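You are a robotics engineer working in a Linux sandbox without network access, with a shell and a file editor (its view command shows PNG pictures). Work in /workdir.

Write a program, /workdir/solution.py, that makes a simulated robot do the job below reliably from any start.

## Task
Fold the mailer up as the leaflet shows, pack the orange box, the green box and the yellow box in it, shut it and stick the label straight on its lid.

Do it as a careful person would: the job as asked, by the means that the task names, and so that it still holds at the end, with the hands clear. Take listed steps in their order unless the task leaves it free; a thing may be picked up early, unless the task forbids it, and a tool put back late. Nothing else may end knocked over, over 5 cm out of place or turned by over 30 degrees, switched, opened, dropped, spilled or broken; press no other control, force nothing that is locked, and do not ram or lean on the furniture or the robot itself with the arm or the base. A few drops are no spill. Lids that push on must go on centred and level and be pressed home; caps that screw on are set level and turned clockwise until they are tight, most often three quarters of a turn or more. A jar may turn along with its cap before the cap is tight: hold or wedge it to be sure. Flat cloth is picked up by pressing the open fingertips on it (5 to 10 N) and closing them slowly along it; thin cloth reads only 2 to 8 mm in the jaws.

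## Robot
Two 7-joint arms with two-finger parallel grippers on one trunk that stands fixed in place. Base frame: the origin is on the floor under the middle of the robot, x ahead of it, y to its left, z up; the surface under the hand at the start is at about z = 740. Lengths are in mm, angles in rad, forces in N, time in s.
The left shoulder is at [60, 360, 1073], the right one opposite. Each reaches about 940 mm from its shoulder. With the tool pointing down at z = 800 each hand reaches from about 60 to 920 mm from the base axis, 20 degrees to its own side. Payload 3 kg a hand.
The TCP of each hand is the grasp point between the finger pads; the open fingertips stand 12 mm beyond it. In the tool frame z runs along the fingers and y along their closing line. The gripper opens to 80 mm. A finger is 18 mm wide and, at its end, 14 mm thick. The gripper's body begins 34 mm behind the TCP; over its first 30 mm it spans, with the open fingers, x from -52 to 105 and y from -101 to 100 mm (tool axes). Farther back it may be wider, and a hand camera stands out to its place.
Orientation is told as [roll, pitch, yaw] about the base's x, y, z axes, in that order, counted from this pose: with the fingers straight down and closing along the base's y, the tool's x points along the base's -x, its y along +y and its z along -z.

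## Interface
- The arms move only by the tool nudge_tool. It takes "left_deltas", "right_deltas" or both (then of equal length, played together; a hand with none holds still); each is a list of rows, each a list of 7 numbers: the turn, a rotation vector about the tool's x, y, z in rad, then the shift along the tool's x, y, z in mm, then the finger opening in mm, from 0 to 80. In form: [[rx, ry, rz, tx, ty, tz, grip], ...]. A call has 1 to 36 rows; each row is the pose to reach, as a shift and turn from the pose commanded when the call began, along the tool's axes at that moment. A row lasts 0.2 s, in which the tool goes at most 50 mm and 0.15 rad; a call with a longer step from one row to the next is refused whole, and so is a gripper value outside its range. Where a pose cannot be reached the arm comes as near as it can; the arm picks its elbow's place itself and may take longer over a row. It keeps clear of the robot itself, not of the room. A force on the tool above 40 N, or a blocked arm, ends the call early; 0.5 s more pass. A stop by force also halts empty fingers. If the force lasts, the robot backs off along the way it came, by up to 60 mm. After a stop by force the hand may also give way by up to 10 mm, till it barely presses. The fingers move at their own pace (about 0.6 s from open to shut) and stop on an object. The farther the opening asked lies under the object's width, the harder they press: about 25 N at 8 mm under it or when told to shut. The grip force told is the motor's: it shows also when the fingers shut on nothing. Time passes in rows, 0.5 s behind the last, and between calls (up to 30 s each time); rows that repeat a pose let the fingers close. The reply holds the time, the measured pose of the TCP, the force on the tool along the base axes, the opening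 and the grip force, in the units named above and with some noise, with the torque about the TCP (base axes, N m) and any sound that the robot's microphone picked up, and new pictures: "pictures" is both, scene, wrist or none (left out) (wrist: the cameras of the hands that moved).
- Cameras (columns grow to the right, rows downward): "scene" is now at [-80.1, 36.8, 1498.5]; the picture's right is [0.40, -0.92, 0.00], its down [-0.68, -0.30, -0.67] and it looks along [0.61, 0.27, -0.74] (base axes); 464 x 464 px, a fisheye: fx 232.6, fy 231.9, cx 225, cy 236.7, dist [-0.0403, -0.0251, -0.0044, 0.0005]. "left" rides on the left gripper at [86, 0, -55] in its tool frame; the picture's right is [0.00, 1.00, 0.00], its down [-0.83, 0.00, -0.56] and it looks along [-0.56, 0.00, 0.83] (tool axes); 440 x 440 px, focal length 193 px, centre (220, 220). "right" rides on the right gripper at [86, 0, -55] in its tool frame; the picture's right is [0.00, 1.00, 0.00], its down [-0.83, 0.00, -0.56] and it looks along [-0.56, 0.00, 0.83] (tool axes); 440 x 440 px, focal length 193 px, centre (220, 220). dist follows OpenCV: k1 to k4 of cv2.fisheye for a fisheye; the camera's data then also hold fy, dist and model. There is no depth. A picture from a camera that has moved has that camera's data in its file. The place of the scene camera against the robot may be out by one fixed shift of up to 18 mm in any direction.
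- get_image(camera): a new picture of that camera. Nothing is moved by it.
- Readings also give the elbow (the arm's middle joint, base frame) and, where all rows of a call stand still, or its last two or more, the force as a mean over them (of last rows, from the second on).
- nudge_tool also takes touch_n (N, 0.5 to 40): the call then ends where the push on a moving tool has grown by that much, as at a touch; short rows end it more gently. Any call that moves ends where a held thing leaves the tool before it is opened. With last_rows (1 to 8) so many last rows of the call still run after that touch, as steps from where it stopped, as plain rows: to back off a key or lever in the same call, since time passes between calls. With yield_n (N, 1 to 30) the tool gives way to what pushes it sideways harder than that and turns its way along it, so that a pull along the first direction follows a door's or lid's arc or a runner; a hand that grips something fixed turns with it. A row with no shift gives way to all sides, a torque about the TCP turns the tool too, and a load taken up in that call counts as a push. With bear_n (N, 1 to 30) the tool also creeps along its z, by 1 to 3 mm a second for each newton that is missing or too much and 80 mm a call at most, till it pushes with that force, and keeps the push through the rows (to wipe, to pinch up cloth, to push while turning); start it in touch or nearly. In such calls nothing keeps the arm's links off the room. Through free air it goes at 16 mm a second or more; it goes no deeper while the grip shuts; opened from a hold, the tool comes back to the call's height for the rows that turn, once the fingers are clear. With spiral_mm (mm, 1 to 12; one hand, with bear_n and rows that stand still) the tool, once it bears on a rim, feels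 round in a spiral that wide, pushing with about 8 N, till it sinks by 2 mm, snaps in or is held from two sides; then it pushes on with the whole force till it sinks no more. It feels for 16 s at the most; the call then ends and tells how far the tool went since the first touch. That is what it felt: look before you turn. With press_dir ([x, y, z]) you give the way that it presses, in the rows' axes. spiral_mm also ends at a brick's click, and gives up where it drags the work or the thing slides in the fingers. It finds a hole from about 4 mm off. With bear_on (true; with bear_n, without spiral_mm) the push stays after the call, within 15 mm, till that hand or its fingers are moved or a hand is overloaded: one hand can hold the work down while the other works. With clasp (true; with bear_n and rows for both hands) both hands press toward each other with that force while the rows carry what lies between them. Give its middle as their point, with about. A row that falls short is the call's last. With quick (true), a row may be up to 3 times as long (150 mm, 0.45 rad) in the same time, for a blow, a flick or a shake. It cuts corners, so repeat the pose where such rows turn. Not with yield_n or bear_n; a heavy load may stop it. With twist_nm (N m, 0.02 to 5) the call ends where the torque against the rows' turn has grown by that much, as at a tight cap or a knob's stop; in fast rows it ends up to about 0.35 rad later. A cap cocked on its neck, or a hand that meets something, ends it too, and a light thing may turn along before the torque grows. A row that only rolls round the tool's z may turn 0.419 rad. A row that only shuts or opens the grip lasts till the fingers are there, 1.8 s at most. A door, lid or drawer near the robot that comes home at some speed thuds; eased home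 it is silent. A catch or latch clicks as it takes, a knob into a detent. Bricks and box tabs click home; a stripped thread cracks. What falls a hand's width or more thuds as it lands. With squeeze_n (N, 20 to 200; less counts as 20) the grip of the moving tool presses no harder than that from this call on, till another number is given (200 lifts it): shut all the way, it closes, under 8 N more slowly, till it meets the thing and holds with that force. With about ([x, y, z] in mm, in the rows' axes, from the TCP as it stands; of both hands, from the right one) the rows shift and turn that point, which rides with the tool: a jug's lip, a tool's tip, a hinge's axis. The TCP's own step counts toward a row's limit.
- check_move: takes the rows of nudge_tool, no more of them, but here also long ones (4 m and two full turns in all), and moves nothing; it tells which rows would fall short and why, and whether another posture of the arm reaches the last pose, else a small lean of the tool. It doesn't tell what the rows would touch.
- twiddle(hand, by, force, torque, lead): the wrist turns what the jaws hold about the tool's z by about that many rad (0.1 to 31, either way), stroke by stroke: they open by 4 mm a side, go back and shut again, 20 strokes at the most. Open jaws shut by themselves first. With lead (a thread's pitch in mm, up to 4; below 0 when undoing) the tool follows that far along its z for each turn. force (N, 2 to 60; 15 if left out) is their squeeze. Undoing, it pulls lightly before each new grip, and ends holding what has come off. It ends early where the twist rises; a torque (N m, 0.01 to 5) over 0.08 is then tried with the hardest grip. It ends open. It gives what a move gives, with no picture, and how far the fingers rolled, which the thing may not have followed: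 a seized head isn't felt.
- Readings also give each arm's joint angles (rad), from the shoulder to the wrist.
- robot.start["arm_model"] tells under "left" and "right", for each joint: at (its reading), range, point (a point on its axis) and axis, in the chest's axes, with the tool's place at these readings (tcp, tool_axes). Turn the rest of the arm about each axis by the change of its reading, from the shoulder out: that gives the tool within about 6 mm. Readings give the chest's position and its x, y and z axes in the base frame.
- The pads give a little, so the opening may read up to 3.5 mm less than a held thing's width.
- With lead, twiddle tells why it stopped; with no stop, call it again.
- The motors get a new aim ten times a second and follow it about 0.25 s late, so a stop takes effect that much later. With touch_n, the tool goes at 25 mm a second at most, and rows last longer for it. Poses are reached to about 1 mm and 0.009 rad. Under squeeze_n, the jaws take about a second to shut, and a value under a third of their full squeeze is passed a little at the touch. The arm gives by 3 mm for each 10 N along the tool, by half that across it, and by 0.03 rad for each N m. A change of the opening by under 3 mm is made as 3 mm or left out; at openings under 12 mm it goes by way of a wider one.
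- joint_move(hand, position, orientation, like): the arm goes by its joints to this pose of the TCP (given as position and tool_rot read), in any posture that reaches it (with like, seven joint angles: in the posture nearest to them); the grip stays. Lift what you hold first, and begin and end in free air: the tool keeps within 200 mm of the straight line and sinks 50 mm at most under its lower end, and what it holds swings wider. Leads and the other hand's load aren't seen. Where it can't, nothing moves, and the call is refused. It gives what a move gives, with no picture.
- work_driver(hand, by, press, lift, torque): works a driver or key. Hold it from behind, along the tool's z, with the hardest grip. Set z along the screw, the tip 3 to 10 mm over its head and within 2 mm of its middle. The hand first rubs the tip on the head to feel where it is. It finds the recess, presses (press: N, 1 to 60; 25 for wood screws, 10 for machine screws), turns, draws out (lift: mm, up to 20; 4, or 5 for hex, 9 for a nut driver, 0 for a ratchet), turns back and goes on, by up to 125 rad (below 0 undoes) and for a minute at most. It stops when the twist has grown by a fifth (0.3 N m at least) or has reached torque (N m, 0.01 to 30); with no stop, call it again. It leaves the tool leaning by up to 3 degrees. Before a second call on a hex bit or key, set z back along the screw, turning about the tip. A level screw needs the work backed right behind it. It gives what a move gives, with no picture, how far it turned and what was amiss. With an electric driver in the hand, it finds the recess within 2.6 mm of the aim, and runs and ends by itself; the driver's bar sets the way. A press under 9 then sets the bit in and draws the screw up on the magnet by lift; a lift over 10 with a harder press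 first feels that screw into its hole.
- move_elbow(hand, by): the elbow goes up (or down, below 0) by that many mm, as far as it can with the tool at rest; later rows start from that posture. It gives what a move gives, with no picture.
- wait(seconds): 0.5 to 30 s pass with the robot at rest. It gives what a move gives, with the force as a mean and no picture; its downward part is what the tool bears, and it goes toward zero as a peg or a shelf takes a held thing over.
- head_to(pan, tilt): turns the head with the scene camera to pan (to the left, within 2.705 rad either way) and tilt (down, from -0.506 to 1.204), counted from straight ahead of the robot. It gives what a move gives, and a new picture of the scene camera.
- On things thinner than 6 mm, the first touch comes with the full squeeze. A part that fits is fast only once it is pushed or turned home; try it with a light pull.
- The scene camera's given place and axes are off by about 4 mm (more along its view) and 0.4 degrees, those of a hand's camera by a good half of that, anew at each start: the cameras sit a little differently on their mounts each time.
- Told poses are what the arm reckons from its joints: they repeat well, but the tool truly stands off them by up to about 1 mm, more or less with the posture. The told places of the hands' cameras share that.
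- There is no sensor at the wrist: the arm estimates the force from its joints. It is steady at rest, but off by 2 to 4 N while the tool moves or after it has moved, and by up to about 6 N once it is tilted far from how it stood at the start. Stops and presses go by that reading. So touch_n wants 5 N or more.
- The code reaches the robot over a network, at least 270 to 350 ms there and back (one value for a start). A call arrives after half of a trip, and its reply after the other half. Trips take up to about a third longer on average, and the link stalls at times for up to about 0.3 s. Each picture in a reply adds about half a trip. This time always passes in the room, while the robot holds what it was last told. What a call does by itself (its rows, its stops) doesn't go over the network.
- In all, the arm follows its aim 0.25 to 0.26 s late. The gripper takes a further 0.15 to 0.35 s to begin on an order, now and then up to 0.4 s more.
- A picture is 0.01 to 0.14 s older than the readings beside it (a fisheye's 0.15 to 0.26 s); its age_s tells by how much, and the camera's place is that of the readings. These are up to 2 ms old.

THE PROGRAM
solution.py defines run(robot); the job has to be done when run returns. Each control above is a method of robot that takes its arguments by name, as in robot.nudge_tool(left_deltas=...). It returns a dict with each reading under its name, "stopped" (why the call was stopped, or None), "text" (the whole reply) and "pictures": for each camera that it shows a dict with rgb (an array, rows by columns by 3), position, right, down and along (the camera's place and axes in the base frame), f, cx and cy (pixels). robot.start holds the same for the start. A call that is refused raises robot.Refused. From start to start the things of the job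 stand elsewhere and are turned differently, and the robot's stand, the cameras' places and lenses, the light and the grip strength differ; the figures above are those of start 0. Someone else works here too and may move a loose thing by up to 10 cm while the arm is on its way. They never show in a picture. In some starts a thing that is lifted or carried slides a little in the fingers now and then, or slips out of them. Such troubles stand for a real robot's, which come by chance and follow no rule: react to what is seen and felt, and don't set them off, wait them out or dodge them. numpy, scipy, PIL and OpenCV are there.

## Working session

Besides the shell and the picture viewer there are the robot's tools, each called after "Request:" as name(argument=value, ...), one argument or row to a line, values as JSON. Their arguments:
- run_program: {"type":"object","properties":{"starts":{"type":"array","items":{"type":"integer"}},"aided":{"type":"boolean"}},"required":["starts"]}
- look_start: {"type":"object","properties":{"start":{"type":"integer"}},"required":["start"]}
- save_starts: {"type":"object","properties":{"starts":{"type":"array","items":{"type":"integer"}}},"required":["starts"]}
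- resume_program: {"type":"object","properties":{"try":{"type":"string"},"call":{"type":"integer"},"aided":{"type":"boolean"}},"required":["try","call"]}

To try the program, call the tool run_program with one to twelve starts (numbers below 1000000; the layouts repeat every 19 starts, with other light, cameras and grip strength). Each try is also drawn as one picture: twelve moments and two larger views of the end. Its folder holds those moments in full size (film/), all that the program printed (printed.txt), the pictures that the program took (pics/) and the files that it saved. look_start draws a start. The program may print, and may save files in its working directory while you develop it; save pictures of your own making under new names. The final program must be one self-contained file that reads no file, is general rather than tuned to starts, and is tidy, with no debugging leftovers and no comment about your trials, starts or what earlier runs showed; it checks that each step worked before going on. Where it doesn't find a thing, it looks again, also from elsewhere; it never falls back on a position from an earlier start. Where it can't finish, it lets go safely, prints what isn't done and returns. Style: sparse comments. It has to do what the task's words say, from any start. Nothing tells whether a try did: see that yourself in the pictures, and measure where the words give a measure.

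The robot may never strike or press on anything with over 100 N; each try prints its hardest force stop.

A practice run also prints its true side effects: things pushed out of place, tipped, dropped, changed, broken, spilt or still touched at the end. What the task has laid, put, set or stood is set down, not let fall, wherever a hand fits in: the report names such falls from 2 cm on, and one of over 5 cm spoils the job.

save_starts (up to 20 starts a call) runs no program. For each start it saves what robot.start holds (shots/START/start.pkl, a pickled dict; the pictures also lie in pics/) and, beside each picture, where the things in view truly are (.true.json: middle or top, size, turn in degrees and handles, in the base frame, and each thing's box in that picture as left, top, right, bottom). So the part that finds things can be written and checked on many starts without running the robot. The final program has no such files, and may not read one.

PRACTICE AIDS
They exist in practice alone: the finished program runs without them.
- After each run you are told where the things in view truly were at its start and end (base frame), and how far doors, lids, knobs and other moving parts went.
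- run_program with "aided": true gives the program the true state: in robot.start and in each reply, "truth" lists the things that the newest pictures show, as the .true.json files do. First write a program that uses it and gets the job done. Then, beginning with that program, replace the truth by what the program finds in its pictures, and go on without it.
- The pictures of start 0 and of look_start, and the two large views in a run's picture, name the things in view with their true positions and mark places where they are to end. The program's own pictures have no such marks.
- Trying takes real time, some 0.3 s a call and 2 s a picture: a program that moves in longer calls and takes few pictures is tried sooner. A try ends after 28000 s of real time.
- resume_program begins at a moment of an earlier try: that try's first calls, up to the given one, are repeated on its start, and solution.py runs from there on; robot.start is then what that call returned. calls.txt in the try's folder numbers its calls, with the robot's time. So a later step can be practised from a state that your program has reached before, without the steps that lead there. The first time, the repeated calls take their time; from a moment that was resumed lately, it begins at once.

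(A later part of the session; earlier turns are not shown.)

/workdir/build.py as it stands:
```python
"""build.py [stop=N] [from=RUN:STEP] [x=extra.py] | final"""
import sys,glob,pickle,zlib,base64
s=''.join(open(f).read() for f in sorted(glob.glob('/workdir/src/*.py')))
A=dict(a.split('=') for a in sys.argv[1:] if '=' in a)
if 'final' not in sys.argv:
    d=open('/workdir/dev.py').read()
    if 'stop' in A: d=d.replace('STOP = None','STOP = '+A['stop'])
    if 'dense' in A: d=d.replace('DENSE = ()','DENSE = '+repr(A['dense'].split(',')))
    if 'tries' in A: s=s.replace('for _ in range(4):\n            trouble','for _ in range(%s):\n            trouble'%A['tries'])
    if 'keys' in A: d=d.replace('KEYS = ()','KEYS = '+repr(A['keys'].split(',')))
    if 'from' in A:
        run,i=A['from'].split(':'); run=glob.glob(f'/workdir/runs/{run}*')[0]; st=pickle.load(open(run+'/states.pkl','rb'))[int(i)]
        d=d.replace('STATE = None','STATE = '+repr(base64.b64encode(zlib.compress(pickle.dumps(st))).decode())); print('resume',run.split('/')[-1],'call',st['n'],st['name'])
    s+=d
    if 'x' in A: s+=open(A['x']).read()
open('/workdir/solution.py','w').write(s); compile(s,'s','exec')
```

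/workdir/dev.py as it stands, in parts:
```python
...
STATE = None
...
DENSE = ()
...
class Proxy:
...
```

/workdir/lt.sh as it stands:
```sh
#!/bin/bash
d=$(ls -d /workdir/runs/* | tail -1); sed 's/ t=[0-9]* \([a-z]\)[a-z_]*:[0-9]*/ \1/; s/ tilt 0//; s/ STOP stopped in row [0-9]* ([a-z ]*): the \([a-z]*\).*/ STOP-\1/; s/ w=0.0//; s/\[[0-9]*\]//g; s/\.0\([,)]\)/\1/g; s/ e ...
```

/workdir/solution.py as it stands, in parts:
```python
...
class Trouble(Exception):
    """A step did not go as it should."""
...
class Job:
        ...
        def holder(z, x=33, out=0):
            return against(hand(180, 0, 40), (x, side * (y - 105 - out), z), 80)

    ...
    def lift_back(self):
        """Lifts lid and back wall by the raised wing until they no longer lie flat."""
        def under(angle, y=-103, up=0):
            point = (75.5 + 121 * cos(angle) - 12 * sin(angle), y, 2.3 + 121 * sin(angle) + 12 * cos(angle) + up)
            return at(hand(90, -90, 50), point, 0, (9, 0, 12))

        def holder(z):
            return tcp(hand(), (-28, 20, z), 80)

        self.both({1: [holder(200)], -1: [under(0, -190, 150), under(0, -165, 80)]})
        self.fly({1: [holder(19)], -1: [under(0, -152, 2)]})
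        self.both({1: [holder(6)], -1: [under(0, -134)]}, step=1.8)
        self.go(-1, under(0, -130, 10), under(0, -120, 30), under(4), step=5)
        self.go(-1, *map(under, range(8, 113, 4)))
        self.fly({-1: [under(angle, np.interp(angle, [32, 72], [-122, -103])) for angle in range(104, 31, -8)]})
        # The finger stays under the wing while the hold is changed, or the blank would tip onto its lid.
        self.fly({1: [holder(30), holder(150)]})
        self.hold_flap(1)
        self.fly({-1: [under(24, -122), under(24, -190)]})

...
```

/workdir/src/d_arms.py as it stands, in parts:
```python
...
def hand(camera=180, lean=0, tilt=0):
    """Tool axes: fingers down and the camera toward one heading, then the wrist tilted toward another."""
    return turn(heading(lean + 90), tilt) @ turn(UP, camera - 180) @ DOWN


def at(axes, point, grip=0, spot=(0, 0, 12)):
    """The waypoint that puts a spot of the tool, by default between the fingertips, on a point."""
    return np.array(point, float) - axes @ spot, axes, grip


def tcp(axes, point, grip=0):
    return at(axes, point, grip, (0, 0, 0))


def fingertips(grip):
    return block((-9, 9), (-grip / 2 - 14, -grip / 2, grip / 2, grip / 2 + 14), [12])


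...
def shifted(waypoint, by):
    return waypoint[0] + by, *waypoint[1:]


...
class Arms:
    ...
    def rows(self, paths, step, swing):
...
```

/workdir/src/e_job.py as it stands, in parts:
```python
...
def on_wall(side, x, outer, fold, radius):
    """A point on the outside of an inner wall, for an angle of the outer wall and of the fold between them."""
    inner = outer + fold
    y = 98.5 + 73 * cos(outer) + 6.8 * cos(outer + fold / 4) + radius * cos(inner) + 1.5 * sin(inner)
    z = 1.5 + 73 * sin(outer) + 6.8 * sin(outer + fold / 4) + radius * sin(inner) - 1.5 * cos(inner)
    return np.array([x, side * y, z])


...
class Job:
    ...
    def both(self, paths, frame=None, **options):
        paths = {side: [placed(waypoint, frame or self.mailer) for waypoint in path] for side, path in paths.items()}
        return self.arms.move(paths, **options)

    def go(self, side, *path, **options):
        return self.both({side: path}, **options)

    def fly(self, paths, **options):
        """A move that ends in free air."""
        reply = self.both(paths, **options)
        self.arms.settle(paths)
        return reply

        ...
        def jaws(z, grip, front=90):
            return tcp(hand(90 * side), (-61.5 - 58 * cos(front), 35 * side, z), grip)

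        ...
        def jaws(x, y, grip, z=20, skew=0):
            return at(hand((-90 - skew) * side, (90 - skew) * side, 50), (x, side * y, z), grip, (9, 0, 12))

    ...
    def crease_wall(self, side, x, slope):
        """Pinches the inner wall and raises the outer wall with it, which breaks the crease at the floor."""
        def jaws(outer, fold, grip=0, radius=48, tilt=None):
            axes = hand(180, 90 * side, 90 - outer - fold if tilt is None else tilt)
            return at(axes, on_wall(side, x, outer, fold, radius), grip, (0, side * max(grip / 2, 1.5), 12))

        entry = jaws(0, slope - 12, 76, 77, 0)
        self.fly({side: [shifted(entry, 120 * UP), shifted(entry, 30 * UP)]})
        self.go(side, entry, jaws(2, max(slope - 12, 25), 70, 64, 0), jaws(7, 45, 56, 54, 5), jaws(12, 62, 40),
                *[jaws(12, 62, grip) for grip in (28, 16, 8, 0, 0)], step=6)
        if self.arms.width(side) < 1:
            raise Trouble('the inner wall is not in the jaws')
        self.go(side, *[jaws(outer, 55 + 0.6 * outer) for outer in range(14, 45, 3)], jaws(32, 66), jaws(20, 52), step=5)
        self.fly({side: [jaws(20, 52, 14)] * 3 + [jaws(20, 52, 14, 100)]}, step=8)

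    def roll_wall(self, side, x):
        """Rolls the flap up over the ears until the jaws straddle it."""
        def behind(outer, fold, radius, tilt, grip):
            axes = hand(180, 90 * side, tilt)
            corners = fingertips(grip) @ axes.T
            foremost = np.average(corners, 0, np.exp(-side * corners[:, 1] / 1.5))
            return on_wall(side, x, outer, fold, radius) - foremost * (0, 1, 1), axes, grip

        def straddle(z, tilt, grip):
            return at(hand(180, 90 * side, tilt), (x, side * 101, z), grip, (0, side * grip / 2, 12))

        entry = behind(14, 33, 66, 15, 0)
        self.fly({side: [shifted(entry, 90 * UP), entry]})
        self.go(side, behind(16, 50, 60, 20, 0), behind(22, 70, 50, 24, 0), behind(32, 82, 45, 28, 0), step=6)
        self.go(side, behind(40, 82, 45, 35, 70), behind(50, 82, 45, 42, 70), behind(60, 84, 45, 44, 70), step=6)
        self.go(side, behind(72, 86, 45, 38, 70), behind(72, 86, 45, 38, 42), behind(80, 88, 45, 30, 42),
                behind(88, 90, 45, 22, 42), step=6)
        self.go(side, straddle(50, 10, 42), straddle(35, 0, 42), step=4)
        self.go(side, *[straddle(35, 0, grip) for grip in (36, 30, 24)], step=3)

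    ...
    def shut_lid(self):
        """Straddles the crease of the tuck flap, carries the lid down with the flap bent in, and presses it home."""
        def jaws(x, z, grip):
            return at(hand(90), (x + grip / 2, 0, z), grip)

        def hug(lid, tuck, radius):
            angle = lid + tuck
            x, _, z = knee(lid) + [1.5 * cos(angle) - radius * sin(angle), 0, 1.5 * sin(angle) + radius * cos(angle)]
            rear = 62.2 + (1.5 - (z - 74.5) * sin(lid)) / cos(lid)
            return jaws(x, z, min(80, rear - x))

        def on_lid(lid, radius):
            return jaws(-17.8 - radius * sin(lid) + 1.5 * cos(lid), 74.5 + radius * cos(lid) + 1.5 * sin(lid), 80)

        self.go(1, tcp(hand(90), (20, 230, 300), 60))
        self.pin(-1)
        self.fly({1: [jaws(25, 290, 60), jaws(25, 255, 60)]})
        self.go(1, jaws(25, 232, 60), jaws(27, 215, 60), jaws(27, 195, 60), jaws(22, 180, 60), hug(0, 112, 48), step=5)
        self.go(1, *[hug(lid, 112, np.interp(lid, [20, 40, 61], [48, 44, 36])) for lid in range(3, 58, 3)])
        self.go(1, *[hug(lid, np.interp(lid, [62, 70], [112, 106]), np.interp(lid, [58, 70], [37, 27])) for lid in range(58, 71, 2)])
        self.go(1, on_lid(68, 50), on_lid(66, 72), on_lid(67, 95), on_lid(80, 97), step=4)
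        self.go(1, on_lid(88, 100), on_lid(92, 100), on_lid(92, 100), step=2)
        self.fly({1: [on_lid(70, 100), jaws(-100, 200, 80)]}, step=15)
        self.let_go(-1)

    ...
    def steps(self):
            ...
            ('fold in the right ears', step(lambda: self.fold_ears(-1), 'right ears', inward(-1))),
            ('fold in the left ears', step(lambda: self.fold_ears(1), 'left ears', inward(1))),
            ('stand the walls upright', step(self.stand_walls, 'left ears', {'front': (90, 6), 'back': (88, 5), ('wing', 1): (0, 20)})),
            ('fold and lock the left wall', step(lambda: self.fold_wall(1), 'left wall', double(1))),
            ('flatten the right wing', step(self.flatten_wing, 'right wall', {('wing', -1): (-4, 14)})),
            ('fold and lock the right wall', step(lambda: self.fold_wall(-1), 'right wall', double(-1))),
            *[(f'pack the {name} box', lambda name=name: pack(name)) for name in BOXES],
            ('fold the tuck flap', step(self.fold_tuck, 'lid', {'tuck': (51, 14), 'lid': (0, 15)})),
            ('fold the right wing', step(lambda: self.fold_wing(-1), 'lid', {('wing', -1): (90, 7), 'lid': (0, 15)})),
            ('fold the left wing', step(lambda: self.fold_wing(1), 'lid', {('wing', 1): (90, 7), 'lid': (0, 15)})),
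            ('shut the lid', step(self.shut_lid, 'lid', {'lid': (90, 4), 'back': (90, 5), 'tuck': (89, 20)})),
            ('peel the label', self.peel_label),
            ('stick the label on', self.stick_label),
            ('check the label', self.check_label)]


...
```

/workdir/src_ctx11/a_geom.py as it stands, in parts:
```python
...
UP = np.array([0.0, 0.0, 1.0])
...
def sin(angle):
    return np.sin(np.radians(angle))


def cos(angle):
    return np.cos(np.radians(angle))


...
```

```bash
cd /workdir && sed -n '/== 3 /,/^ *SEEN.*rW=58/p' runs/085_start12/log.txt | cut -c1-150 | tail -26; echo; sed -n '/== 15 /,/== 18/p' runs/085_start8/log.txt | grep -E "==|SEEN|shut_lid" | sed 's/F=.* B=/B=/; s/lFE.*lBE=[^ ]*//; s/lO=.*rBE=[^ ]*//; s/rO=.*//' | cut -c1-170; grep -h "SEEN" runs/085_start{7,8,10}/log.txt runs/072_start*/log.txt runs/068_start*/log.txt | grep -v "B=" | grep -o "rW=[^ ]*" | tr '\n' ' '
```

```text
36 t=127 raise_wing:945  l[9] e=-0.2,-0.2,1.0 w=0.0 r[9] e=0.0,0.1,0.3 w=0.0 
37 t=133 overview:773  l[24] e=0.8,-0.8,0.2 w=79.8 r[24] e=0.1,-0.2,-0.6 w=80.1 
   SEEN (487.0,-115.4,0.3) true (487.0,-116.0,0.0) tilt 0 ov=0.96 F=91/? lFE=-26/-26 rFE=-26/-26 rW=19/? cpu 0.5
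== 4 raise the back wall call 37
   ROOM back now 17 best (477.6,-118.0,0.5) 20
38 t=142 lift_back:957  l[27] e=-1.0,-0.4,-0.3 w=79.8 r[27] e=-0.7,0.3,-0.8 w=0.0 
39 t=144 lift_back:958  l[5] e=-0.1,-0.3,0.1 w=79.8 r[5] e=-0.4,0.6,-0.1 w=0.0 
40 t=146 lift_back:959  l[10] e=-0.1,-0.3,9.2 w=79.6 lF=-6,5,21 r[10] e=-0.5,-0.1,-0.2 w=0.0 
41 t=150 lift_back:960  lF=-4,5,20 r[14] e=-0.6,-1.2,-0.3 w=0.0 
42 t=156 lift_back:961  lF=-4,4,20 r[27] e=0.0,0.0,0.1 w=0.0 
43 t=159 lift_back:962  lF=-4,4,20 r[10] e=-1.1,0.1,-1.0 w=0.0 
44 t=161 lift_back:964  l[4] e=-0.2,1.1,-1.0 w=79.8 
45 t=165 press:717  l[17] e=0.4,0.9,1.3 w=79.8 
46 t=168 press:718  l[8] e=0.3,-0.4,6.7 w=79.6 lF=-4,3,20 
47 t=169 press:720  l[2] e=0.3,-0.4,8.8 w=79.6 lF=-5,3,25 
48 t=171 lift_back:966  lF=-5,4,25 r[3] e=-0.1,0.1,1.1 w=0.0 
49 t=172 raise_back:975  lF=-5,3,25 r[3] e=0.6,-0.5,-0.2 w=0.0 
50 t=180 raise_back:976  lF=-3,3,24 r[36] e=0.4,-0.0,-0.4 w=0.0 
51 t=182 raise_back:976  lF=-2,2,24 r[2] e=0.3,0.2,-0.1 w=0.0 
52 t=202 raise_back:977  lF=-3,3,24 
53 t=207 raise_back:978  lF=-3,2,24 r[15] e=0.3,1.3,-0.2 w=0.0 
54 t=209 let_go:738  l[5] e=-0.2,-1.1,-0.2 w=79.8 
55 t=216 overview:773  l[28] e=0.1,0.6,-0.1 w=79.8 r[28] e=0.4,-0.4,-0.2 w=79.6 
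56 t=218 overview:776  l[4] e=0.0,-0.4,1.1 w=79.8 
57 t=224 unwind:572  lq=0.4,-0.2,-0.3,2.5,0.2,0.9,-1.5 
   SEEN (488.1,-114.9,0.6) true (488.0,-116.0,0.0) tilt 0 ov=0.96 F=91/? lFE=-26/-26 rFE=-26/-26 rW=58/? cpu 1.1

== 15 fold the right wing call 247
   SEEN (509.7,-107.2,0.2) true (510.0,-108.0,0.0) tilt 0 ov=0.89 B=90/? tuck=46/49   rW=93/91 
== 16 fold the left wing call 257
   SEEN (509.7,-108.2,-0.1) true (510.0,-108.0,0.0) tilt 0 ov=0.89 B=90/? tuck=47/48  lW=82/89  rW=93/91 
   SEEN (510.4,-109.2,-0.0) true (511.0,-109.0,0.0) tilt 0 ov=0.90 B=90/? tuck=47/48  lW=82/91  rW=94/90 
   SEEN (510.4,-109.5,-0.0) true (511.0,-110.0,0.0) tilt 0 ov=0.90 B=90/? tuck=46/48  lW=83/93  rW=93/90 
   SEEN (511.1,-111.0,-0.3) true (511.0,-111.0,0.0) tilt 0 ov=0.90 B=90/? tuck=47/48  lW=87/93  rW=93/90 
== 17 shut the lid call 297
298 t=1084 shut_lid:1249  l[2] e=-0.4,0.2,-0.2 w=59.6 
302 t=1097 shut_lid:1251  l[7] e=-0.7,0.2,-0.3 w=59.6 rF=-9,-4,26 
303 t=1102 shut_lid:1252  l[20] e=3.5,-0.1,14.6 w=47.3 lF=0,3,27 rF=-6,-5,24 
304 t=1104 shut_lid:1253  l[19] e=42.2,-0.1,88.7 w=46.9 lF=-0,-0,6 rF=-4,-5,6 STOP stopped in row 5 (left hand): the force on the tool passed its limit at 44 N (the readi
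   WITHDRAW stopped in row 5 (left hand): the force on the tool passed i attempt:1321 shut_lid:1253 go:695 both:692 move:559
   SEEN (511.3,-110.8,0.0) true (512.0,-111.0,0.0) tilt 0 ov=0.91 B=91/? tuck=52/54  lW=86/93  rW=93/90 
308 t=1123 shut_lid:1249  l[2] e=-0.9,-0.1,0.4 w=59.8 
312 t=1136 shut_lid:1251  l[7] e=-1.0,-0.5,0.8 w=59.8 rF=-9,-4,27 
313 t=1140 shut_lid:1252  l[20] e=-0.0,0.7,1.0 w=47.1 lF=1,-1,5 rF=-8,-4,26 
314 t=1146 shut_lid:1253  l[19] e=-0.3,-0.6,1.8 w=67.5 g=4 lF=2,-5,7 rF=-8,-5,27 
315 t=1148 shut_lid:1254  l[7] e=-0.2,-0.8,3.8 w=78.8 lF=-3,-2,11 rF=-6,-5,26 
316 t=1153 shut_lid:1255  l[21] e=0.1,-0.1,-0.5 w=78.5 rF=-6,-5,26 
317 t=1156 shut_lid:1256  l[13] e=0.4,-0.3,0.1 w=78.1 rF=-6,-5,26 
318 t=1159 shut_lid:1257  l[10] e=-0.3,0.4,-0.6 w=78.3 rF=-5,-5,27 
   SEEN (506.0,-108.9,3.0) true None tilt None ov=0.96 B=91/91 lid=86/91 tuck=83/?  lW=86/93  rW=93/90 
== 18 peel the label call 320
rW=19/? rW=19/? rW=19/? rW=22/? rW=21/? rW=27/? rW=27/? rW=25/? rW=19/? rW=25/? rW=25/? rW=24/? rW=25/? rW=20/? 
```

```bash
cd /workdir && sed -n '/== 8 /,/== 9/p' runs/085_start8/log.txt | cut -c1-200 | head -34
```

```text
== 8 fold and lock the left wall call 116
   ROOM left wall now 30 best (504.6,-80.0,0.0) 30
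117 t=430 press:717  r[7] e=0.8,-0.0,-0.2 w=80.1 
118 t=432 press:718  r[7] e=0.7,0.3,6.9 w=80.1 rF=-3,-0,19 
119 t=434 press:720  r[2] e=0.7,0.3,9.1 w=80.1 rF=-5,-0,24 
120 t=435 lift_flap:1054  l[4] e=-0.3,-0.6,-0.2 w=0.0 rF=-5,-0,25 
121 t=437 skim:742  l[4] e=-0.2,-1.1,-0.4 w=0.0 rF=-5,-0,25 
122 t=439 skim:743  l[4] e=0.1,-0.3,0.6 w=0.0 rF=-5,0,24 
123 t=442 lift_flap:1056  l[13] e=-0.2,4.3,0.0 w=0.0 lF=-0,11,2 rF=-4,-2,24 
124 t=446 lift_flap:1057  l[18] e=1.0,1.6,1.7 w=0.0 lF=-1,6,5 rF=-4,-4,24 
125 t=451 lift_flap:1058  l[18] e=0.1,0.7,-0.1 w=0.0 rF=-4,-4,24 
126 t=456 lift_flap:1059  l[20] e=0.5,0.6,-0.1 w=0.0 rF=-3,-4,23 
127 t=459 lift_flap:1060  l[9] e=0.6,0.3,0.5 w=0.0 rF=-4,-4,24 
128 t=463 crease_wall:1069  l[15] e=-0.8,0.2,-0.5 w=75.7 rF=-3,-2,23 
129 t=468 crease_wall:1070  l[22] e=-0.0,-1.1,-0.1 w=2.6 g=34 rF=-4,-6,24 
130 t=476 crease_wall:1074  l[36] e=0.2,-0.5,0.4 w=2.6 g=34 rF=-3,-4,23 
131 t=477 crease_wall:1074  l[2] e=-0.0,-0.6,0.4 w=2.6 g=34 rF=-3,-5,23 
132 t=480 crease_wall:1075  l[10] e=0.1,-0.1,-0.5 w=13.6 rF=-3,-5,23 
133 t=482 roll_wall:1089  l[4] e=0.1,-0.2,1.1 w=0.0 rF=-4,-3,25 
134 t=485 roll_wall:1090  l[13] e=-0.0,0.0,-1.1 w=0.0 rF=-3,-4,23 
135 t=488 roll_wall:1091  l[12] e=0.9,5.4,2.5 w=70.4 lF=1,10,12 rF=-2,-5,23 
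136 t=492 roll_wall:1092  l[12] e=0.4,0.4,-1.1 w=42.5 rF=-3,-4,24 
137 t=495 roll_wall:1094  l[10] e=0.5,0.6,-1.3 w=42.5 rF=-2,-3,23 
138 t=496 roll_wall:1095  l[3] e=-0.1,0.8,-1.6 w=24.2 rF=-3,-4,24 
139 t=498 latch_wall:1103  l[7] e=0.1,-2.0,-1.0 w=2.6 g=34 lF=1,-7,1 rF=-3,-4,24 
   WITHDRAW the wall is not in the jaws attempt:1321 <lambda>:1365 fold_wall:1046 latch_wall:1105
140 t=502 withdraw:757  l[13] e=0.7,2.9,0.2 w=16.5 rF=-3,-4,24 
141 t=506 withdraw:757  r[13] e=-2.4,1.2,-9.6 w=80.1 
142 t=510 overview:773  l[17] e=0.4,-1.8,-0.1 w=79.9 r[17] e=-1.7,0.3,-9.1 w=80.1 
   SEEN (505.9,-106.3,-0.6) true (506.0,-105.0,0.0) tilt 0 ov=0.95 F=91/? B=86/? lFE=89/? lBE=88/86 lO=7/? lT=-42/? lI=81/41 rFE=92/91 rBE=91/88 rW=28/32 cpu 1.4
   ROOM left wall now 30 best (504.6,-105.0,0.0) 30
143 t=515 press:717  r[7] e=0.1,-0.4,0.0 w=80.1 
144 t=517 press:718  r[7] e=0.0,-0.4,6.6 w=80.1 rF=-7,-0,20 
145 t=519 press:720  r[2] e=0.0,-0.4,8.6 w=80.1 rF=-8,-2,25 
```

```bash
cd /workdir && python3 - <<'EOF'
s=open('build.py').read()
s=s.replace("    if 'keys' in A:","    if 'split' in A: s=s.replace('batch, rows = rows[:36], rows[36:]','k = %s if any(fr.name in DENSE for fr in traceback.extract_stack()) else 36; batch, rows = rows[:k], rows[k:]'%A['split'])\n    if 'keys' in A:")
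open('build.py','w').write(s)
s=open('src/e_job.py').read()
s=s.replace("[jaws(25, 290, 60), jaws(25, 255, 60)]","[jaws(34, 290, 60), jaws(34, 255, 60)]").replace("jaws(25, 232, 60), jaws(27, 215, 60), jaws(27, 195, 60)","jaws(34, 230, 60), jaws(31, 213, 60), jaws(27, 195, 60)")
s=s.replace("{('wing', -1): (90, 7), 'lid'","{('wing', -1): (90, 15), 'lid'").replace("{('wing', 1): (90, 7), 'lid'","{('wing', 1): (90, 15), 'lid'")
open('src/e_job.py','w').write(s)
EOF
python3 build.py from=085_start8:8 stop=9 tries=1 dense=crease_wall,roll_wall split=7 keys=lO,lT,lI
```

```text
resume 085_start8 call 116 fold and lock the left wall
```

Request:
resume_program(
  try="085_start8",
  call=116,
  aided=true,
)

```text
start 8: the program ran to its end; ended at 554 s after 46 calls; force stops 0; side effects: none; picture: runs/086_start8/film.png
truly, at the start (base frame, mm): mailer middle [518.0, -83.0, 741.0], turned -77.0 degrees; orange box middle [575.0, -469.0, 756.0], turned -56.0 degrees; mailer inside top [521.0, -82.0, 743.0], turned -77.0 degrees; green box middle [647.0, -426.0, 756.0], turned -63.0 degrees; yellow box middle [720.0, -383.0, 756.0], turned -57.0 degrees; label middle [647.0, 320.0, 815.0], turned -73.0 degrees; mailer right front ear middle [450.0, -224.0, 741.0], turned to -0.0 degrees (shut 90.0, open 0.0); mailer right inner wall middle [564.0, -292.0, 741.0], turned to 0.0 degrees (shut 90.0, open 0.0); mailer right wall top middle [556.0, -254.0, 741.0], turned to 0.0 degrees (shut 90.0, open 0.0); mailer right outer wall middle [547.0, -215.0, 741.0], turned to 0.0 degrees (shut 90.0, open 0.0); mailer left front ear middle [397.0, 16.0, 741.0], turned to -0.0 degrees (shut 90.0, open 0.0); mailer left outer wall middle [488.0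, 49.0, 741.0], turned to 0.0 degrees (shut 90.0, open 0.0); mailer left wall top middle [480.0, 88.0, 741.0], turned to 0.0 degrees (shut 90.0, open 0.0); mailer left inner wall middle [471.0, 126.0, 741.0], turned to 0.0 degrees (shut 90.0, open 0.0); service kit board middle [648.0, -426.0, 744.0], turned -59.0 degrees; mailer front wall middle [422.0, -104.0, 741.0], turned to 0.0 degrees (shut 90.0, open 0.0)
truly, at the end (base frame, mm): mailer middle [507.0, -95.0, 741.0], turned -91.0 degrees; orange box middle [575.0, -469.0, 756.0], turned -56.0 degrees; mailer inside top [511.0, -95.0, 743.0], turned -91.0 degrees; green box middle [647.0, -426.0, 756.0], turned -63.0 degrees; yellow box middle [720.0, -383.0, 756.0], turned -57.0 degrees; label middle [647.0, 320.0, 815.0], turned -73.0 degrees; mailer left lid wing middle [565.0, 19.0, 874.0], turned to 1.0 degrees (shut 90.0, open 0.0); mailer right lid wing middle [547.0, -205.0, 874.0], turned to 35.3 degrees (shut 90.0, open 0.0); mailer tuck flap middle [561.0, -96.0, 967.0], turned to -0.9 degrees (shut 90.0, open 0.0); mailer left wall top middle [508.0, 0.0, 815.0], turned to 79.9 degrees (shut 90.0, open 0.0); mailer lid middle [564.0, -96.0, 874.0], turned to 1.2 degrees (shut 90.0, open 0.0); mailer left outer wall middle [508.0, 4.0, 778.0], turned to 89.7 degrees (shut 90.0, open 0.0); mailer left inner wall middle [508.0, -4.0, 780.0], turned to 99.5 degrees (shut 90.0, open 0.0); mailer right back ear middle [538.0, -191.0, 776.0], turned to 88.3 degrees (shut 90.0, open 0.0); mailer right front ear middle [471.0, -189.0, 777.0], turned to 90.9 degrees (shut 90.0, open 0.0); mailer right inner wall middle [503.0, -309.0, 742.0], turned to 0.6 degrees (shut 90.0, open 0.0)
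truly, parts that move: mailer right front ear turns from 90 (shut) to 0 (open) degrees: -0 at the start, -35.2 to 154.6 on the way, 90.9 at the end; mailer right inner wall turns from 90 (shut) to 0 (open) degrees: 0 at the start, 0 to 1.7 on the way, 0.6 at the end; mailer right wall top turns from 90 (shut) to 0 (open) degrees: 0 at the start, -1 to 1.3 on the way, 1.1 at the end; mailer right outer wall turns from 90 (shut) to 0 (open) degrees: 0 at the start, -3.8 to 2.9 on the way, -3.8 at the end; mailer left front ear turns from 90 (shut) to 0 (open) degrees: -0 at the start, -35.2 to 149.2 on the way, 89.6 at the end; mailer left outer wall turns from 90 (shut) to 0 (open) degrees: 0 at the start, -0.1 to 90.4 on the way, 89.7 at the end; mailer left wall top turns from 90 (shut) to 0 (open) degrees: 0 at the start, -0.9 to 80.4 on the way, 79.9 at the end; mailer left inner wall turns from 90 (shut) to 0 (open) degrees: 0 at the start, 0 to 133.9 on the way, 99.5 at the end
stopped before flatten the right wing
```

```bash
cd /workdir && ./lt.sh 200 | sed 's/rF=[-0-9,]* //'
```

```text
== 8 fold and lock the left wall call 116
 ROOM left wall now 30 best (504.6,-80,0) 30
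117 p r w=80.1 |118 p r e=-0,-0.7,6.8 w=80.1 |119 p r e=-0,-0.7,8.9 w=80.1 rF=-7,-1,25 |120 l l rF=-8,-1,26 |121 s l rF=-7,-1,26 |122 s l rF=-7,-2,25 |123 l l e=-0.3,4.9,0.1 lF=-0,12,2 rF=
129 c l w=75.7 | T (506,-104,0) lI=24.3
130 c l w=75.7 | T (506,-104,0) lI=24.3
131 c l w=69.5 | T (506,-104,0) lI=24.3
132 c l w=56.1 | T (507,-104,0) lO=2.7 lT=8.6 lI=47.2
133 c l w=2.6 g=34 | T (507,-104,0) lO=8.8 lT=10.9 lI=53.3
134 c l w=2.6 g=34 | T (507,-104,0) lO=8.8 lT=10.8 lI=53.3
135 c l w=2.6 g=34 | T (507,-104,0) tilt 1 lO=13.3 lT=12.0 lI=62.4
136 c l w=2.6 g=34 | T (507,-104,0) tilt 2 lO=23.2 lT=12.0 lI=69.4
137 c l w=2.6 g=34 | T (507,-104,0) lO=37.6 lT=11.5 lI=73.2
138 c l w=2.6 g=34 | T (507,-104,0) lO=30.7 lT=8.4 lI=65.8
139 c l w=2.6 g=34 | T (507,-104,0) lO=20.5 lT=5.8 lI=56.2
140 c l w=2.6 g=34 | T (507,-104,0) lO=17.5 lT=4.2 lI=50.5
141 c l w=13.6 | T (507,-104,0) lO=14.5 lI=39.2
142 c l w=13.6 | T (507,-104,0) lO=14.5 lI=39.2
143 r l | T (507,-104,0) lO=14.5 lI=39.2
144 r l | T (507,-104,0) lO=18.6 lT=4.8 lI=54.7
145 r l | T (507,-104,0) lO=25.0 lT=9.9 lI=77.3
146 r l w=70.2 | T (507,-104,0) lO=40.2 lT=10.0 lI=78.6
147 r l w=70.4 | T (507,-104,0) lO=51.5 lT=10.1 lI=84.7
148 r l w=42.7 | T (507,-104,0) lO=64.9 lT=7.9 lI=92.1
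149 r l w=42.5 | T (507,-104,0) lO=81.9 lT=8.5 lI=94.2
150 r l w=42.5 | T (507,-104,0) lO=86.6 lT=9.8 lI=123.1
151 r l w=42.5 lF=1,-2,4 | T (507,-104,0) lO=89.0 lT=9.1 lI=133.9
152 r l w=19.1 g=15 | T (507,-103,0) lO=90.4 lT=32.3 lI=132.1
153 l l w=8.6 g=34 lF=2,-5,1 |154 l l e=0.3,-4.4,0.1 w=15.2 g=5 lF=0,-11,-1 rF=-1,1,25 |155 l l e=0.7,-4.7,9.5 w=15.4 g=6 lF=-6,-4,23 rF=-0,1,23 heard: click, click |156 l lF=-4,-3,21 r w=
 SEEN (506,-95,-1) true (507,-95,-1) ov=0.95 F=91/? B=92/? lFE=85/? lBE=84/? lO=90/90 lT=78/80 lI=111/100 rFE=91/91 rBE=90/88 rW=32/35 cpu 0.9
```

```bash
cd /workdir && python3 - <<'EOF'
s=open('src/e_job.py').read()
a=s.index("        def behind(outer, fold, radius, tilt, grip):")
b=s.index("        self.go(side, straddle(50, 10, 42)")
s=s[:a]+'''        def behind(outer):
            # Columns: outer wall, fold, the contact's distance from the fold, the hand's tilt, its opening.
            stations = np.array([(14, 33, 66, 15, 0), (18, 48, 60, 20, 0), (26, 62, 56, 24, 0), (32, 68, 54, 28, 0),
                                 (58, 78, 53, 43, 78), (70, 85, 47, 39, 72), (76, 87, 45, 34, 42), (88, 90, 45, 22, 42)])
            _, fold, radius, tilt, grip = (np.interp(outer, stations[:, 0], column) for column in stations.T)
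            axes = hand(180, 90 * side, tilt)
            corners = fingertips(grip) @ axes.T
            foremost = np.average(corners, 0, np.exp(-side * corners[:, 1] / 1.5))
            return on_wall(side, x, outer, fold, radius) - foremost * (0, 1, 1), axes, grip

        def straddle(z, tilt, grip):
            return at(hand(180, 90 * side, tilt), (x, side * 101, z), grip, (0, side * grip / 2, 12))

        self.fly({side: [shifted(behind(14), 90 * UP), behind(14)]})
        self.go(side, *map(behind, range(16, 89, 2)), step=7)
'''+s[b:]
open('src/e_job.py','w').write(s)
EOF
python3 build.py from=085_start8:8 stop=9 tries=1 dense=roll_wall split=7 keys=lO,lT,lI
```

```text
resume 085_start8 call 116 fold and lock the left wall
```

Request:
resume_program(
  try="085_start8",
  call=116,
  aided=true,
)

```text
start 8: the program ran to its end; ended at 523 s after 31 calls; force stops 0; side effects: none; picture: runs/087_start8/film.png
truly, at the start (base frame, mm): mailer middle [518.0, -83.0, 741.0], turned -77.0 degrees; orange box middle [575.0, -469.0, 756.0], turned -56.0 degrees; mailer inside top [521.0, -82.0, 743.0], turned -77.0 degrees; green box middle [647.0, -426.0, 756.0], turned -63.0 degrees; yellow box middle [720.0, -383.0, 756.0], turned -57.0 degrees; label middle [647.0, 320.0, 815.0], turned -73.0 degrees; mailer right front ear middle [450.0, -224.0, 741.0], turned to -0.0 degrees (shut 90.0, open 0.0); mailer right inner wall middle [564.0, -292.0, 741.0], turned to 0.0 degrees (shut 90.0, open 0.0); mailer right wall top middle [556.0, -254.0, 741.0], turned to 0.0 degrees (shut 90.0, open 0.0); mailer right outer wall middle [547.0, -215.0, 741.0], turned to 0.0 degrees (shut 90.0, open 0.0); mailer left front ear middle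 [397.0, 16.0, 741.0], turned to -0.0 degrees (shut 90.0, open 0.0); mailer left outer wall middle [488.0, 49.0, 741.0], turned to 0.0 degrees (shut 90.0, open 0.0); mailer left wall top middle [480.0, 88.0, 741.0], turned to 0.0 degrees (shut 90.0, open 0.0); mailer left inner wall middle [471.0, 126.0, 741.0], turned to 0.0 degrees (shut 90.0, open 0.0); service kit board middle [648.0, -426.0, 744.0], turned -59.0 degrees; mailer front wall middle [422.0, -104.0, 741.0], turned to 0.0 degrees (shut 90.0, open 0.0)
truly, at the end (base frame, mm): mailer middle [506.0, -105.0, 741.0], turned -90.0 degrees; orange box middle [575.0, -469.0, 756.0], turned -56.0 degrees; mailer inside top [510.0, -105.0, 743.0], turned -90.0 degrees; green box middle [647.0, -426.0, 756.0], turned -63.0 degrees; yellow box middle [720.0, -383.0, 756.0], turned -57.0 degrees; label middle [647.0, 320.0, 815.0], turned -73.0 degrees; mailer right lid wing middle [561.0, -215.0, 875.0], turned to 31.7 degrees (shut 90.0, open 0.0); mailer left lid wing middle [576.0, 10.0, 874.0], turned to 1.1 degrees (shut 90.0, open 0.0); mailer tuck flap middle [581.0, -105.0, 967.0], turned to -0.9 degrees (shut 90.0, open 0.0); mailer left inner wall middle [506.0, 98.0, 777.0], turned to 39.3 degrees (shut 90.0, open 0.0); mailer lid middle [576.0, -105.0, 874.0], turned to 1.3 degrees (shut 90.0, open 0.0); mailer right back ear middle [542.0, -200.0, 779.0], turned to 88.4 degrees (shut 90.0, open 0.0); mailer right front ear middle [471.0, -199.0, 777.0], turned to 90.9 degrees (shut 90.0, open 0.0); mailer left back ear middle [542.0, -8.0, 779.0], turned to 86.5 degrees (shut 90.0, open 0.0); mailer right inner wall middle [505.0, -319.0, 742.0], turned to 0.4 degrees (shut 90.0, open 0.0); mailer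 right wall top middle [505.0, -279.0, 742.0], turned to -0.4 degrees (shut 90.0, open 0.0)
truly, parts that move: mailer right front ear turns from 90 (shut) to 0 (open) degrees: -0 at the start, -0 to 91.1 on the way, 90.9 at the end; mailer right inner wall turns from 90 (shut) to 0 (open) degrees: 0 at the start, 0 to 1 on the way, 0.4 at the end; mailer right wall top turns from 90 (shut) to 0 (open) degrees: 0 at the start, -0.9 to 0.3 on the way, -0.4 at the end; mailer right outer wall turns from 90 (shut) to 0 (open) degrees: 0 at the start, -1.4 to 1.9 on the way, 0 at the end; mailer left front ear turns from 90 (shut) to 0 (open) degrees: -0 at the start, -0 to 88.6 on the way, 87.8 at the end; mailer left outer wall turns from 90 (shut) to 0 (open) degrees: 0 at the start, 0 to 17.6 on the way, 7.1 at the end; mailer left wall top turns from 90 (shut) to 0 (open) degrees: 0 at the start, -0.7 to 14.8 on the way, 0.2 at the end; mailer left inner wall turns from 90 (shut) to 0 (open) degrees: 0 at the start, 0 to 74.3 on the way, 39.3 at the end
Stopped in 8 fold and lock the left wall: the wall is not in the jaws
```

```bash
cd /workdir && ./lt.sh 2000 | sed 's/rF=[-0-9,]* //g' | tail -n +4 | cut -c1-200
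```

```text
134 r l | T (507,-104,0) lO=9.9 lI=39.2
135 r l | T (507,-104,0) lO=9.9 lI=39.2
136 r l w=42.0 | T (507,-104,0) lO=9.9 lI=39.2
137 r l w=78.1 | T (507,-104,0) lI=50.7
138 r l e=1.1,2.3,1.8 w=62.0 lF=3,2,8 | T (506,-104,0) lI=69.3
139 r l w=42.0 | T (506,-104,0) lO=7.1 lI=73.4
140 r l w=42.0 | T (506,-104,0) lO=8.5 lI=74.3
141 r l w=42.0 | T (506,-104,0) lO=7.2
142 r l w=42.0 | T (506,-104,0) lO=7.2
143 r l w=23.8 | T (506,-104,0) lO=7.2
144 l l w=2.6 g=34 lF=1,-5,-0 |
 WITHDRAW the wall is not in the jaws attempt:1321 <lambda>:1365 fold_wall:1046 latch_wall:1105
145 w l w=16.5 |146 w r e=-2.4,0.9,-8.5 w=80.1 |147 o l w=80.1 r e=-1.5,0.6,-8.6 w=80.1 |
 SEEN (505.7,-105.6,-0.4) true (506,-105,0) ov=0.92 F=91/? B=87/? lFE=89/? lBE=88/86 lO=-29/? lT=-30/? lI=107/39 rFE=92/91 rBE=90/88 rW=28/32 cpu 2.3
 WITHDRAW the wall is not in the jaws run:1488 <lambda>:1339 attempt:1329 attempt:1321 <lambda>:1365 fold_wall:1046 latch_wall:1105
FAILED fold and lock the left wall the wall is not in the jaws |
```

```bash
cd /workdir && python3 - <<'EOF'
s=open('src/e_job.py').read()
s=s.replace("""        self.go(side, *[jaws(outer, 55 + 0.6 * outer) for outer in range(14, 45, 3)], jaws(32, 66), jaws(20, 52), step=5)
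        self.fly({side: [jaws(20, 52, 14)] * 3 + [jaws(20, 52, 14, 100)]}, step=8)
""","""        self.go(side, *[jaws(outer, 58 + 0.35 * outer) for outer in range(15, 55, 3)])
        self.fly({side: [jaws(40, 62), jaws(26, 48), *[jaws(26, 48, 14)] * 3, jaws(26, 48, 14, 100)]}, step=8)
""")
s=s.replace("""np.array([(14, 33, 66, 15, 0), (18, 48, 60, 20, 0), (26, 62, 56, 24, 0), (32, 68, 54, 28, 0),
""","""np.array([(14, 22, 66, 25, 0), (16, 40, 52, 25, 0), (20, 54, 52, 25, 0), (32, 68, 53, 28, 0),
""")
open('src/e_job.py','w').write(s)
EOF
python3 build.py from=085_start8:8 stop=9 tries=1 dense=roll_wall split=7 keys=lO,lT,lI
```

```text
resume 085_start8 call 116 fold and lock the left wall
```

Request:
resume_program(
  try="085_start8",
  call=116,
  aided=true,
)

```text
start 8: the program ran to its end; ended at 539 s after 36 calls; force stops 0; side effects: none; picture: runs/088_start8/film.png
truly, at the start (base frame, mm): mailer middle [518.0, -83.0, 741.0], turned -77.0 degrees; orange box middle [575.0, -469.0, 756.0], turned -56.0 degrees; mailer inside top [521.0, -82.0, 743.0], turned -77.0 degrees; green box middle [647.0, -426.0, 756.0], turned -63.0 degrees; yellow box middle [720.0, -383.0, 756.0], turned -57.0 degrees; label middle [647.0, 320.0, 815.0], turned -73.0 degrees; mailer right front ear middle [450.0, -224.0, 741.0], turned to -0.0 degrees (shut 90.0, open 0.0); mailer right inner wall middle [564.0, -292.0, 741.0], turned to 0.0 degrees (shut 90.0, open 0.0); mailer right wall top middle [556.0, -254.0, 741.0], turned to 0.0 degrees (shut 90.0, open 0.0); mailer right outer wall middle [547.0, -215.0, 741.0], turned to 0.0 degrees (shut 90.0, open 0.0); mailer left front ear middle [397.0, 16.0, 741.0], turned to -0.0 degrees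 (shut 90.0, open 0.0); mailer left outer wall middle [488.0, 49.0, 741.0], turned to 0.0 degrees (shut 90.0, open 0.0); mailer left wall top middle [480.0, 88.0, 741.0], turned to 0.0 degrees (shut 90.0, open 0.0); mailer left inner wall middle [471.0, 126.0, 741.0], turned to 0.0 degrees (shut 90.0, open 0.0); service kit board middle [648.0, -426.0, 744.0], turned -59.0 degrees; mailer front wall middle [422.0, -104.0, 741.0], turned to 0.0 degrees (shut 90.0, open 0.0)
truly, at the end (base frame, mm): mailer middle [506.0, -94.0, 741.0], turned -91.0 degrees; orange box middle [575.0, -469.0, 756.0], turned -56.0 degrees; mailer inside top [510.0, -94.0, 743.0], turned -91.0 degrees; green box middle [647.0, -426.0, 756.0], turned -63.0 degrees; yellow box middle [720.0, -383.0, 756.0], turned -57.0 degrees; label middle [647.0, 320.0, 815.0], turned -73.0 degrees; mailer left lid wing middle [565.0, 19.0, 874.0], turned to 1.1 degrees (shut 90.0, open 0.0); mailer right lid wing middle [547.0, -204.0, 874.0], turned to 35.3 degrees (shut 90.0, open 0.0); mailer tuck flap middle [561.0, -95.0, 967.0], turned to -0.9 degrees (shut 90.0, open 0.0); mailer left wall top middle [508.0, 1.0, 815.0], turned to 80.5 degrees (shut 90.0, open 0.0); mailer lid middle [564.0, -95.0, 874.0], turned to 1.3 degrees (shut 90.0, open 0.0); mailer left outer wall middle [508.0, 4.0, 778.0], turned to 89.7 degrees (shut 90.0, open 0.0); mailer left inner wall middle [508.0, -3.0, 780.0], turned to 98.9 degrees (shut 90.0, open 0.0); mailer right back ear middle [538.0, -190.0, 776.0], turned to 88.4 degrees (shut 90.0, open 0.0); mailer right front ear middle [471.0, -188.0, 777.0], turned to 90.9 degrees (shut 90.0, open 0.0); mailer right inner wall middle [503.0, -308.0, 743.0],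 turned to 0.4 degrees (shut 90.0, open 0.0)
truly, parts that move: mailer right front ear turns from 90 (shut) to 0 (open) degrees: -0 at the start, -0 to 91.1 on the way, 90.9 at the end; mailer right inner wall turns from 90 (shut) to 0 (open) degrees: 0 at the start, 0 to 2.1 on the way, 0.4 at the end; mailer right wall top turns from 90 (shut) to 0 (open) degrees: 0 at the start, -1 to 1.3 on the way, 0.9 at the end; mailer right outer wall turns from 90 (shut) to 0 (open) degrees: 0 at the start, -4.6 to 2.7 on the way, -4.6 at the end; mailer left front ear turns from 90 (shut) to 0 (open) degrees: -0 at the start, -0 to 90 on the way, 89.6 at the end; mailer left outer wall turns from 90 (shut) to 0 (open) degrees: 0 at the start, 0 to 90.4 on the way, 89.7 at the end; mailer left wall top turns from 90 (shut) to 0 (open) degrees: 0 at the start, -1.4 to 81.3 on the way, 80.5 at the end; mailer left inner wall turns from 90 (shut) to 0 (open) degrees: 0 at the start, 0 to 136.6 on the way, 98.9 at the end
stopped before flatten the right wing
```

```bash
cd /workdir && ./lt.sh 2000 | sed 's/rF=[-0-9,]* //g' | tail -n +4 | cut -c1-200
```

```text
133 r l | T (507,-105,0) lO=19.6 lI=43.6
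134 r l | T (507,-105,0) lO=32.1 lT=6.1 lI=57.3
135 r l w=42.5 | T (507,-105,0) lO=45.6 lT=7.9 lI=63.2
136 r l w=78.1 | T (507,-105,0) lO=57.5 lT=9.6 lI=70.1
137 r l w=62.0 | T (507,-105,0) lO=64.1 lT=11.1 lI=86.5
138 r l w=42.2 | T (507,-105,0) lO=78.6 lT=9.6 lI=93.5
139 r l w=42.2 | T (507,-105,0) lO=81.5 lT=9.0 lI=95.0
140 r l w=42.5 lF=1,-3,5 | T (507,-105,0) lO=86.9 lT=9.5 lI=124.6
141 r l w=42.2 lF=2,-2,5 | T (507,-105,0) lO=89.2 lT=8.8 lI=135.0
142 r l e=0.2,-4.3,-0.5 w=25.3 g=5 lF=1,-10,2 | T (507,-104,0) tilt 1 lO=90.3 lT=20.1 lI=136.6
143 l l e=0.3,-2.2,-2.4 w=8.8 g=34 lF=1,-8,1 |144 l l e=0.3,-5.4,-0.9 w=15.2 g=6 lF=1,-12,-2 |145 l l e=1,-5.5,9.3 w=15.4 g=6 lF=-5,-4,24 heard: click, click |146 l lF=-5,-2,24 r w=80.1 |147 l lF=-4,-
 SEEN (505.8,-94.5,-1) true (506,-94,-1) ov=0.95 F=91/? B=92/? lFE=84/? lBE=85/? lO=91/90 lT=81/80 lI=107/99 rFE=91/91 rBE=90/88 rW=32/35 cpu 0.9
```

```bash
cd /workdir && python3 build.py from=085_start12:4 stop=5 tries=1 dense=lift_back split=8 keys=B,lid,rW,lW && python3 - <<'EOF'
s=open('/workdir/solution.py').read()
s=s.replace("        self.fly({1: [holder(30), holder(150)]})\n","        raise SystemExit\n")
s=s.replace("raise SystemExit","raise Trouble('x')")
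open('/workdir/solution.py','w').write(s)
EOF
```

```text
resume 085_start12 call 37 raise the back wall
```

Request:
resume_program(
  try="085_start12",
  call=37,
  aided=true,
)

```text
start 12: the program ran to its end; ended at 188 s after 18 calls; force stops 0; side effects: none; picture: runs/089_start12/film.png
truly, at the start (base frame, mm): mailer middle [383.0, -130.0, 741.0], turned -106.0 degrees; orange box middle [579.0, -443.0, 756.0], turned 115.0 degrees; mailer inside top [387.0, -131.0, 743.0], turned -106.0 degrees; green box middle [501.0, -474.0, 756.0], turned 108.0 degrees; yellow box middle [423.0, -505.0, 756.0], turned 114.0 degrees; label middle [508.0, 277.0, 815.0], turned -85.0 degrees; mailer left back ear middle [510.0, -39.0, 741.0], turned to 0.0 degrees (shut 90.0, open 0.0); mailer left outer wall middle [421.0, 0.0, 741.0], turned to 0.0 degrees (shut 90.0, open 0.0); mailer back wall middle [477.0, -157.0, 741.0], turned to -0.0 degrees (shut 90.0, open 0.0); mailer left wall top middle [432.0, 38.0, 741.0], turned to 0.0 degrees (shut 90.0, open 0.0); mailer left lid wing middle [602.0, -75.0, 741.0], turned to 0.0 degrees (shut 90.0, open 0.0); mailer left inner wall middle [444.0, 76.0, 741.0], turned to 0.0 degrees (shut 90.0, open 0.0); mailer right inner wall middle [323.0, -335.0, 741.0], turned to 0.0 degrees (shut 90.0, open 0.0); mailer lid middle [570.0, -185.0, 741.0], turned to -0.0 degrees (shut 90.0, open 0.0); mailer right wall top middle [334.0, -297.0, 741.0], turned to 0.0 degrees (shut 90.0, open 0.0); mailer left front ear middle [325.0, 15.0, 741.0], turned to -0.0 degrees (shut 90.0, open 0.0)
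truly, at the end (base frame, mm): mailer middle [487.0, -116.0, 741.0], turned -90.0 degrees; orange box middle [579.0, -443.0, 756.0], turned 115.0 degrees; mailer inside top [491.0, -116.0, 743.0], turned -90.0 degrees; green box middle [501.0, -474.0, 756.0], turned 108.0 degrees; yellow box middle [423.0, -505.0, 756.0], turned 114.0 degrees; label middle [508.0, 277.0, 815.0], turned -85.0 degrees; mailer right front ear middle [414.0, -236.0, 777.0], turned to -26.2 degrees (shut 90.0, open 0.0); mailer left front ear middle [413.0, 4.0, 777.0], turned to -26.2 degrees (shut 90.0, open 0.0); mailer right inner wall middle [488.0, -330.0, 742.0], turned to -0.0 degrees (shut 90.0, open 0.0); mailer left inner wall middle [487.0, 98.0, 742.0], turned to -0.0 degrees (shut 90.0, open 0.0); mailer right wall top middle [488.0, -291.0, 742.0], turned to 0.0 degrees (shut 90.0, open 0.0); mailer left wall top middle [487.0, 59.0, 742.0], turned to -0.0 degrees (shut 90.0, open 0.0); mailer right outer wall middle [488.0, -251.0, 742.0], turned to 0.0 degrees (shut 90.0, open 0.0); mailer left outer wall middle [487.0, 19.0, 742.0], turned to 0.0 degrees (shut 90.0, open 0.0); mailer left back ear middle [584.0, 7.0, 742.0], turned to 0.1 degrees (shut 90.0, open 0.0); mailer right back ear middle [584.0, -238.0, 742.0], turned to 0.0 degrees (shut 90.0, open 0.0)
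truly, parts that move: mailer left back ear turns from 90 (shut) to 0 (open) degrees: 0 at the start, 0 to 0.1 on the way, 0.1 at the end; mailer left outer wall turns from 90 (shut) to 0 (open) degrees: 0 at the start, 0 to 0.1 on the way, 0 at the end; mailer back wall turns from 90 (shut) to 0 (open) degrees: -0 at the start, -0 to 0.7 on the way, 0.5 at the end; mailer left wall top turns from 90 (shut) to 0 (open) degrees: 0 at the start, 0 to 0 on the way, -0 at the end; mailer left lid wing turns from 90 (shut) to 0 (open) degrees: 0 at the start, 0 to 0 on the way, 0 at the end; mailer left inner wall turns from 90 (shut) to 0 (open) degrees: 0 at the start, 0 to 0 on the way, -0 at the end; mailer right inner wall turns from 90 (shut) to 0 (open) degrees: 0 at the start, 0 to 0 on the way, -0 at the end; mailer lid turns from 90 (shut) to 0 (open) degrees: -0 at the start, -0.4 to -0 on the way, -0.3 at the end
Stopped in 4 raise the back wall: x
```

```bash
cd /workdir && ./lt.sh 2000 | cut -c1-200 | tail -n +9; sed -n '/== 3 /,/== 4/p' runs/085_start12/log.txt | grep -E "raise_wing|skim" | cut -c1-150
```

```text
44 l l e=0.7,-0.3,9.2 w=79.6 lF=-5,6,22 r | T (487,-116,0) rW=23.9
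45 l lF=-4,6,21 r | T (487,-116,0) rW=54.4
46 l lF=-5,6,21 r | T (487,-116,0) rW=55.7
47 l lF=-2,5,20 r | T (487,-116,0) rW=35.2
48 l lF=-3,6,21 r | T (488,-116,0) rW=35.2
49 l lF=-2,5,20 r | T (488,-116,0)
50 l lF=-2,5,20 r | T (488,-116,0)
51 l lF=-2,5,21 r | T (488,-116,0) rW=35.2
52 l lF=-2,5,20 r | T (488,-116,0) rW=35.2
 WITHDRAW x attempt:1321 raise_back:971 lift_back:964
53 w l e=-0.5,0.8,-9.8 w=79.8 |54 w r |55 o l w=79.8 r w=79.6 |
 SEEN (487.4,-115.4,0.4) true (487,-116,0) ov=0.95 F=91/? lFE=-26/-26 rFE=-26/-26 rW=35/? cpu 1.7
 WITHDRAW x run:1488 <lambda>:1339 attempt:1329 attempt:1321 raise_back:971 lift_back:964
FAILED raise the back wall x |
31 t=114 raise_wing:941  l[21] e=0.1,-1.2,0.6 w=0.0 r[21] e=-0.4,-0.4,-0.2 w=0.0 
32 t=116 skim:742  l[5] e=-0.4,-0.2,-0.1 w=0.0 r[5] e=-0.8,-0.6,0.0 w=0.0 
33 t=118 skim:743  l[5] e=0.4,0.1,0.5 w=0.0 r[5] e=0.8,-0.2,0.5 w=0.0 
34 t=120 raise_wing:943  l[7] e=1.2,3.3,0.0 w=0.0 lF=-1,9,1 r[7] e=0.8,-4.3,0.0 w=0.0 rF=-1,-8,1 
35 t=125 raise_wing:944  lF=0,7,-0 r[20] e=0.8,-3.1,2.2 w=0.0 rF=-1,-5,6 
36 t=127 raise_wing:945  l[9] e=-0.2,-0.2,1.0 w=0.0 r[9] e=0.0,0.1,0.3 w=0.0 
```

```bash
cd /workdir && cat > x.py <<'EOF'

def run(robot):
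    global PX, DENSE
    st = pickle.loads(zlib.decompress(base64.b64decode(STATE)))
    PX = px = Proxy(robot, 37); px.start = dict(robot.start, pictures={})
    job = px.job = Job(px); job.__dict__.update(st['job'])
    def under(angle, y=-103, up=0):
        point = (75.5 + 121 * cos(angle) - 12 * sin(angle), y, 2.3 + 121 * sin(angle) + 12 * cos(angle) + up)
        return at(hand(90, -90, 50), point, 0, (9, 0, 12))
    def holder(z):
        return tcp(hand(), (-28, 20, z), 80)
    job.both({1: [holder(200)], -1: [under(0, -190, 150), under(0, -165, 80)]})
    job.fly({1: [holder(19)], -1: [under(0, -152, 2)]})
    job.both({1: [holder(6)], -1: [under(0, -134)]}, step=1.8)
    job.go(-1, under(0, -130, 10), under(0, -120, 30), step=5)
    DENSE = ('trial',)
    def trial():
        job.go(-1, under(4), step=5)
        for a in range(8, 33, 4): job.go(-1, under(a))
    trial()
EOF
python3 build.py from=085_start12:4 x=x.py keys=B,lid,rW,lW
```

```text
resume 085_start12 call 37 raise the back wall
```

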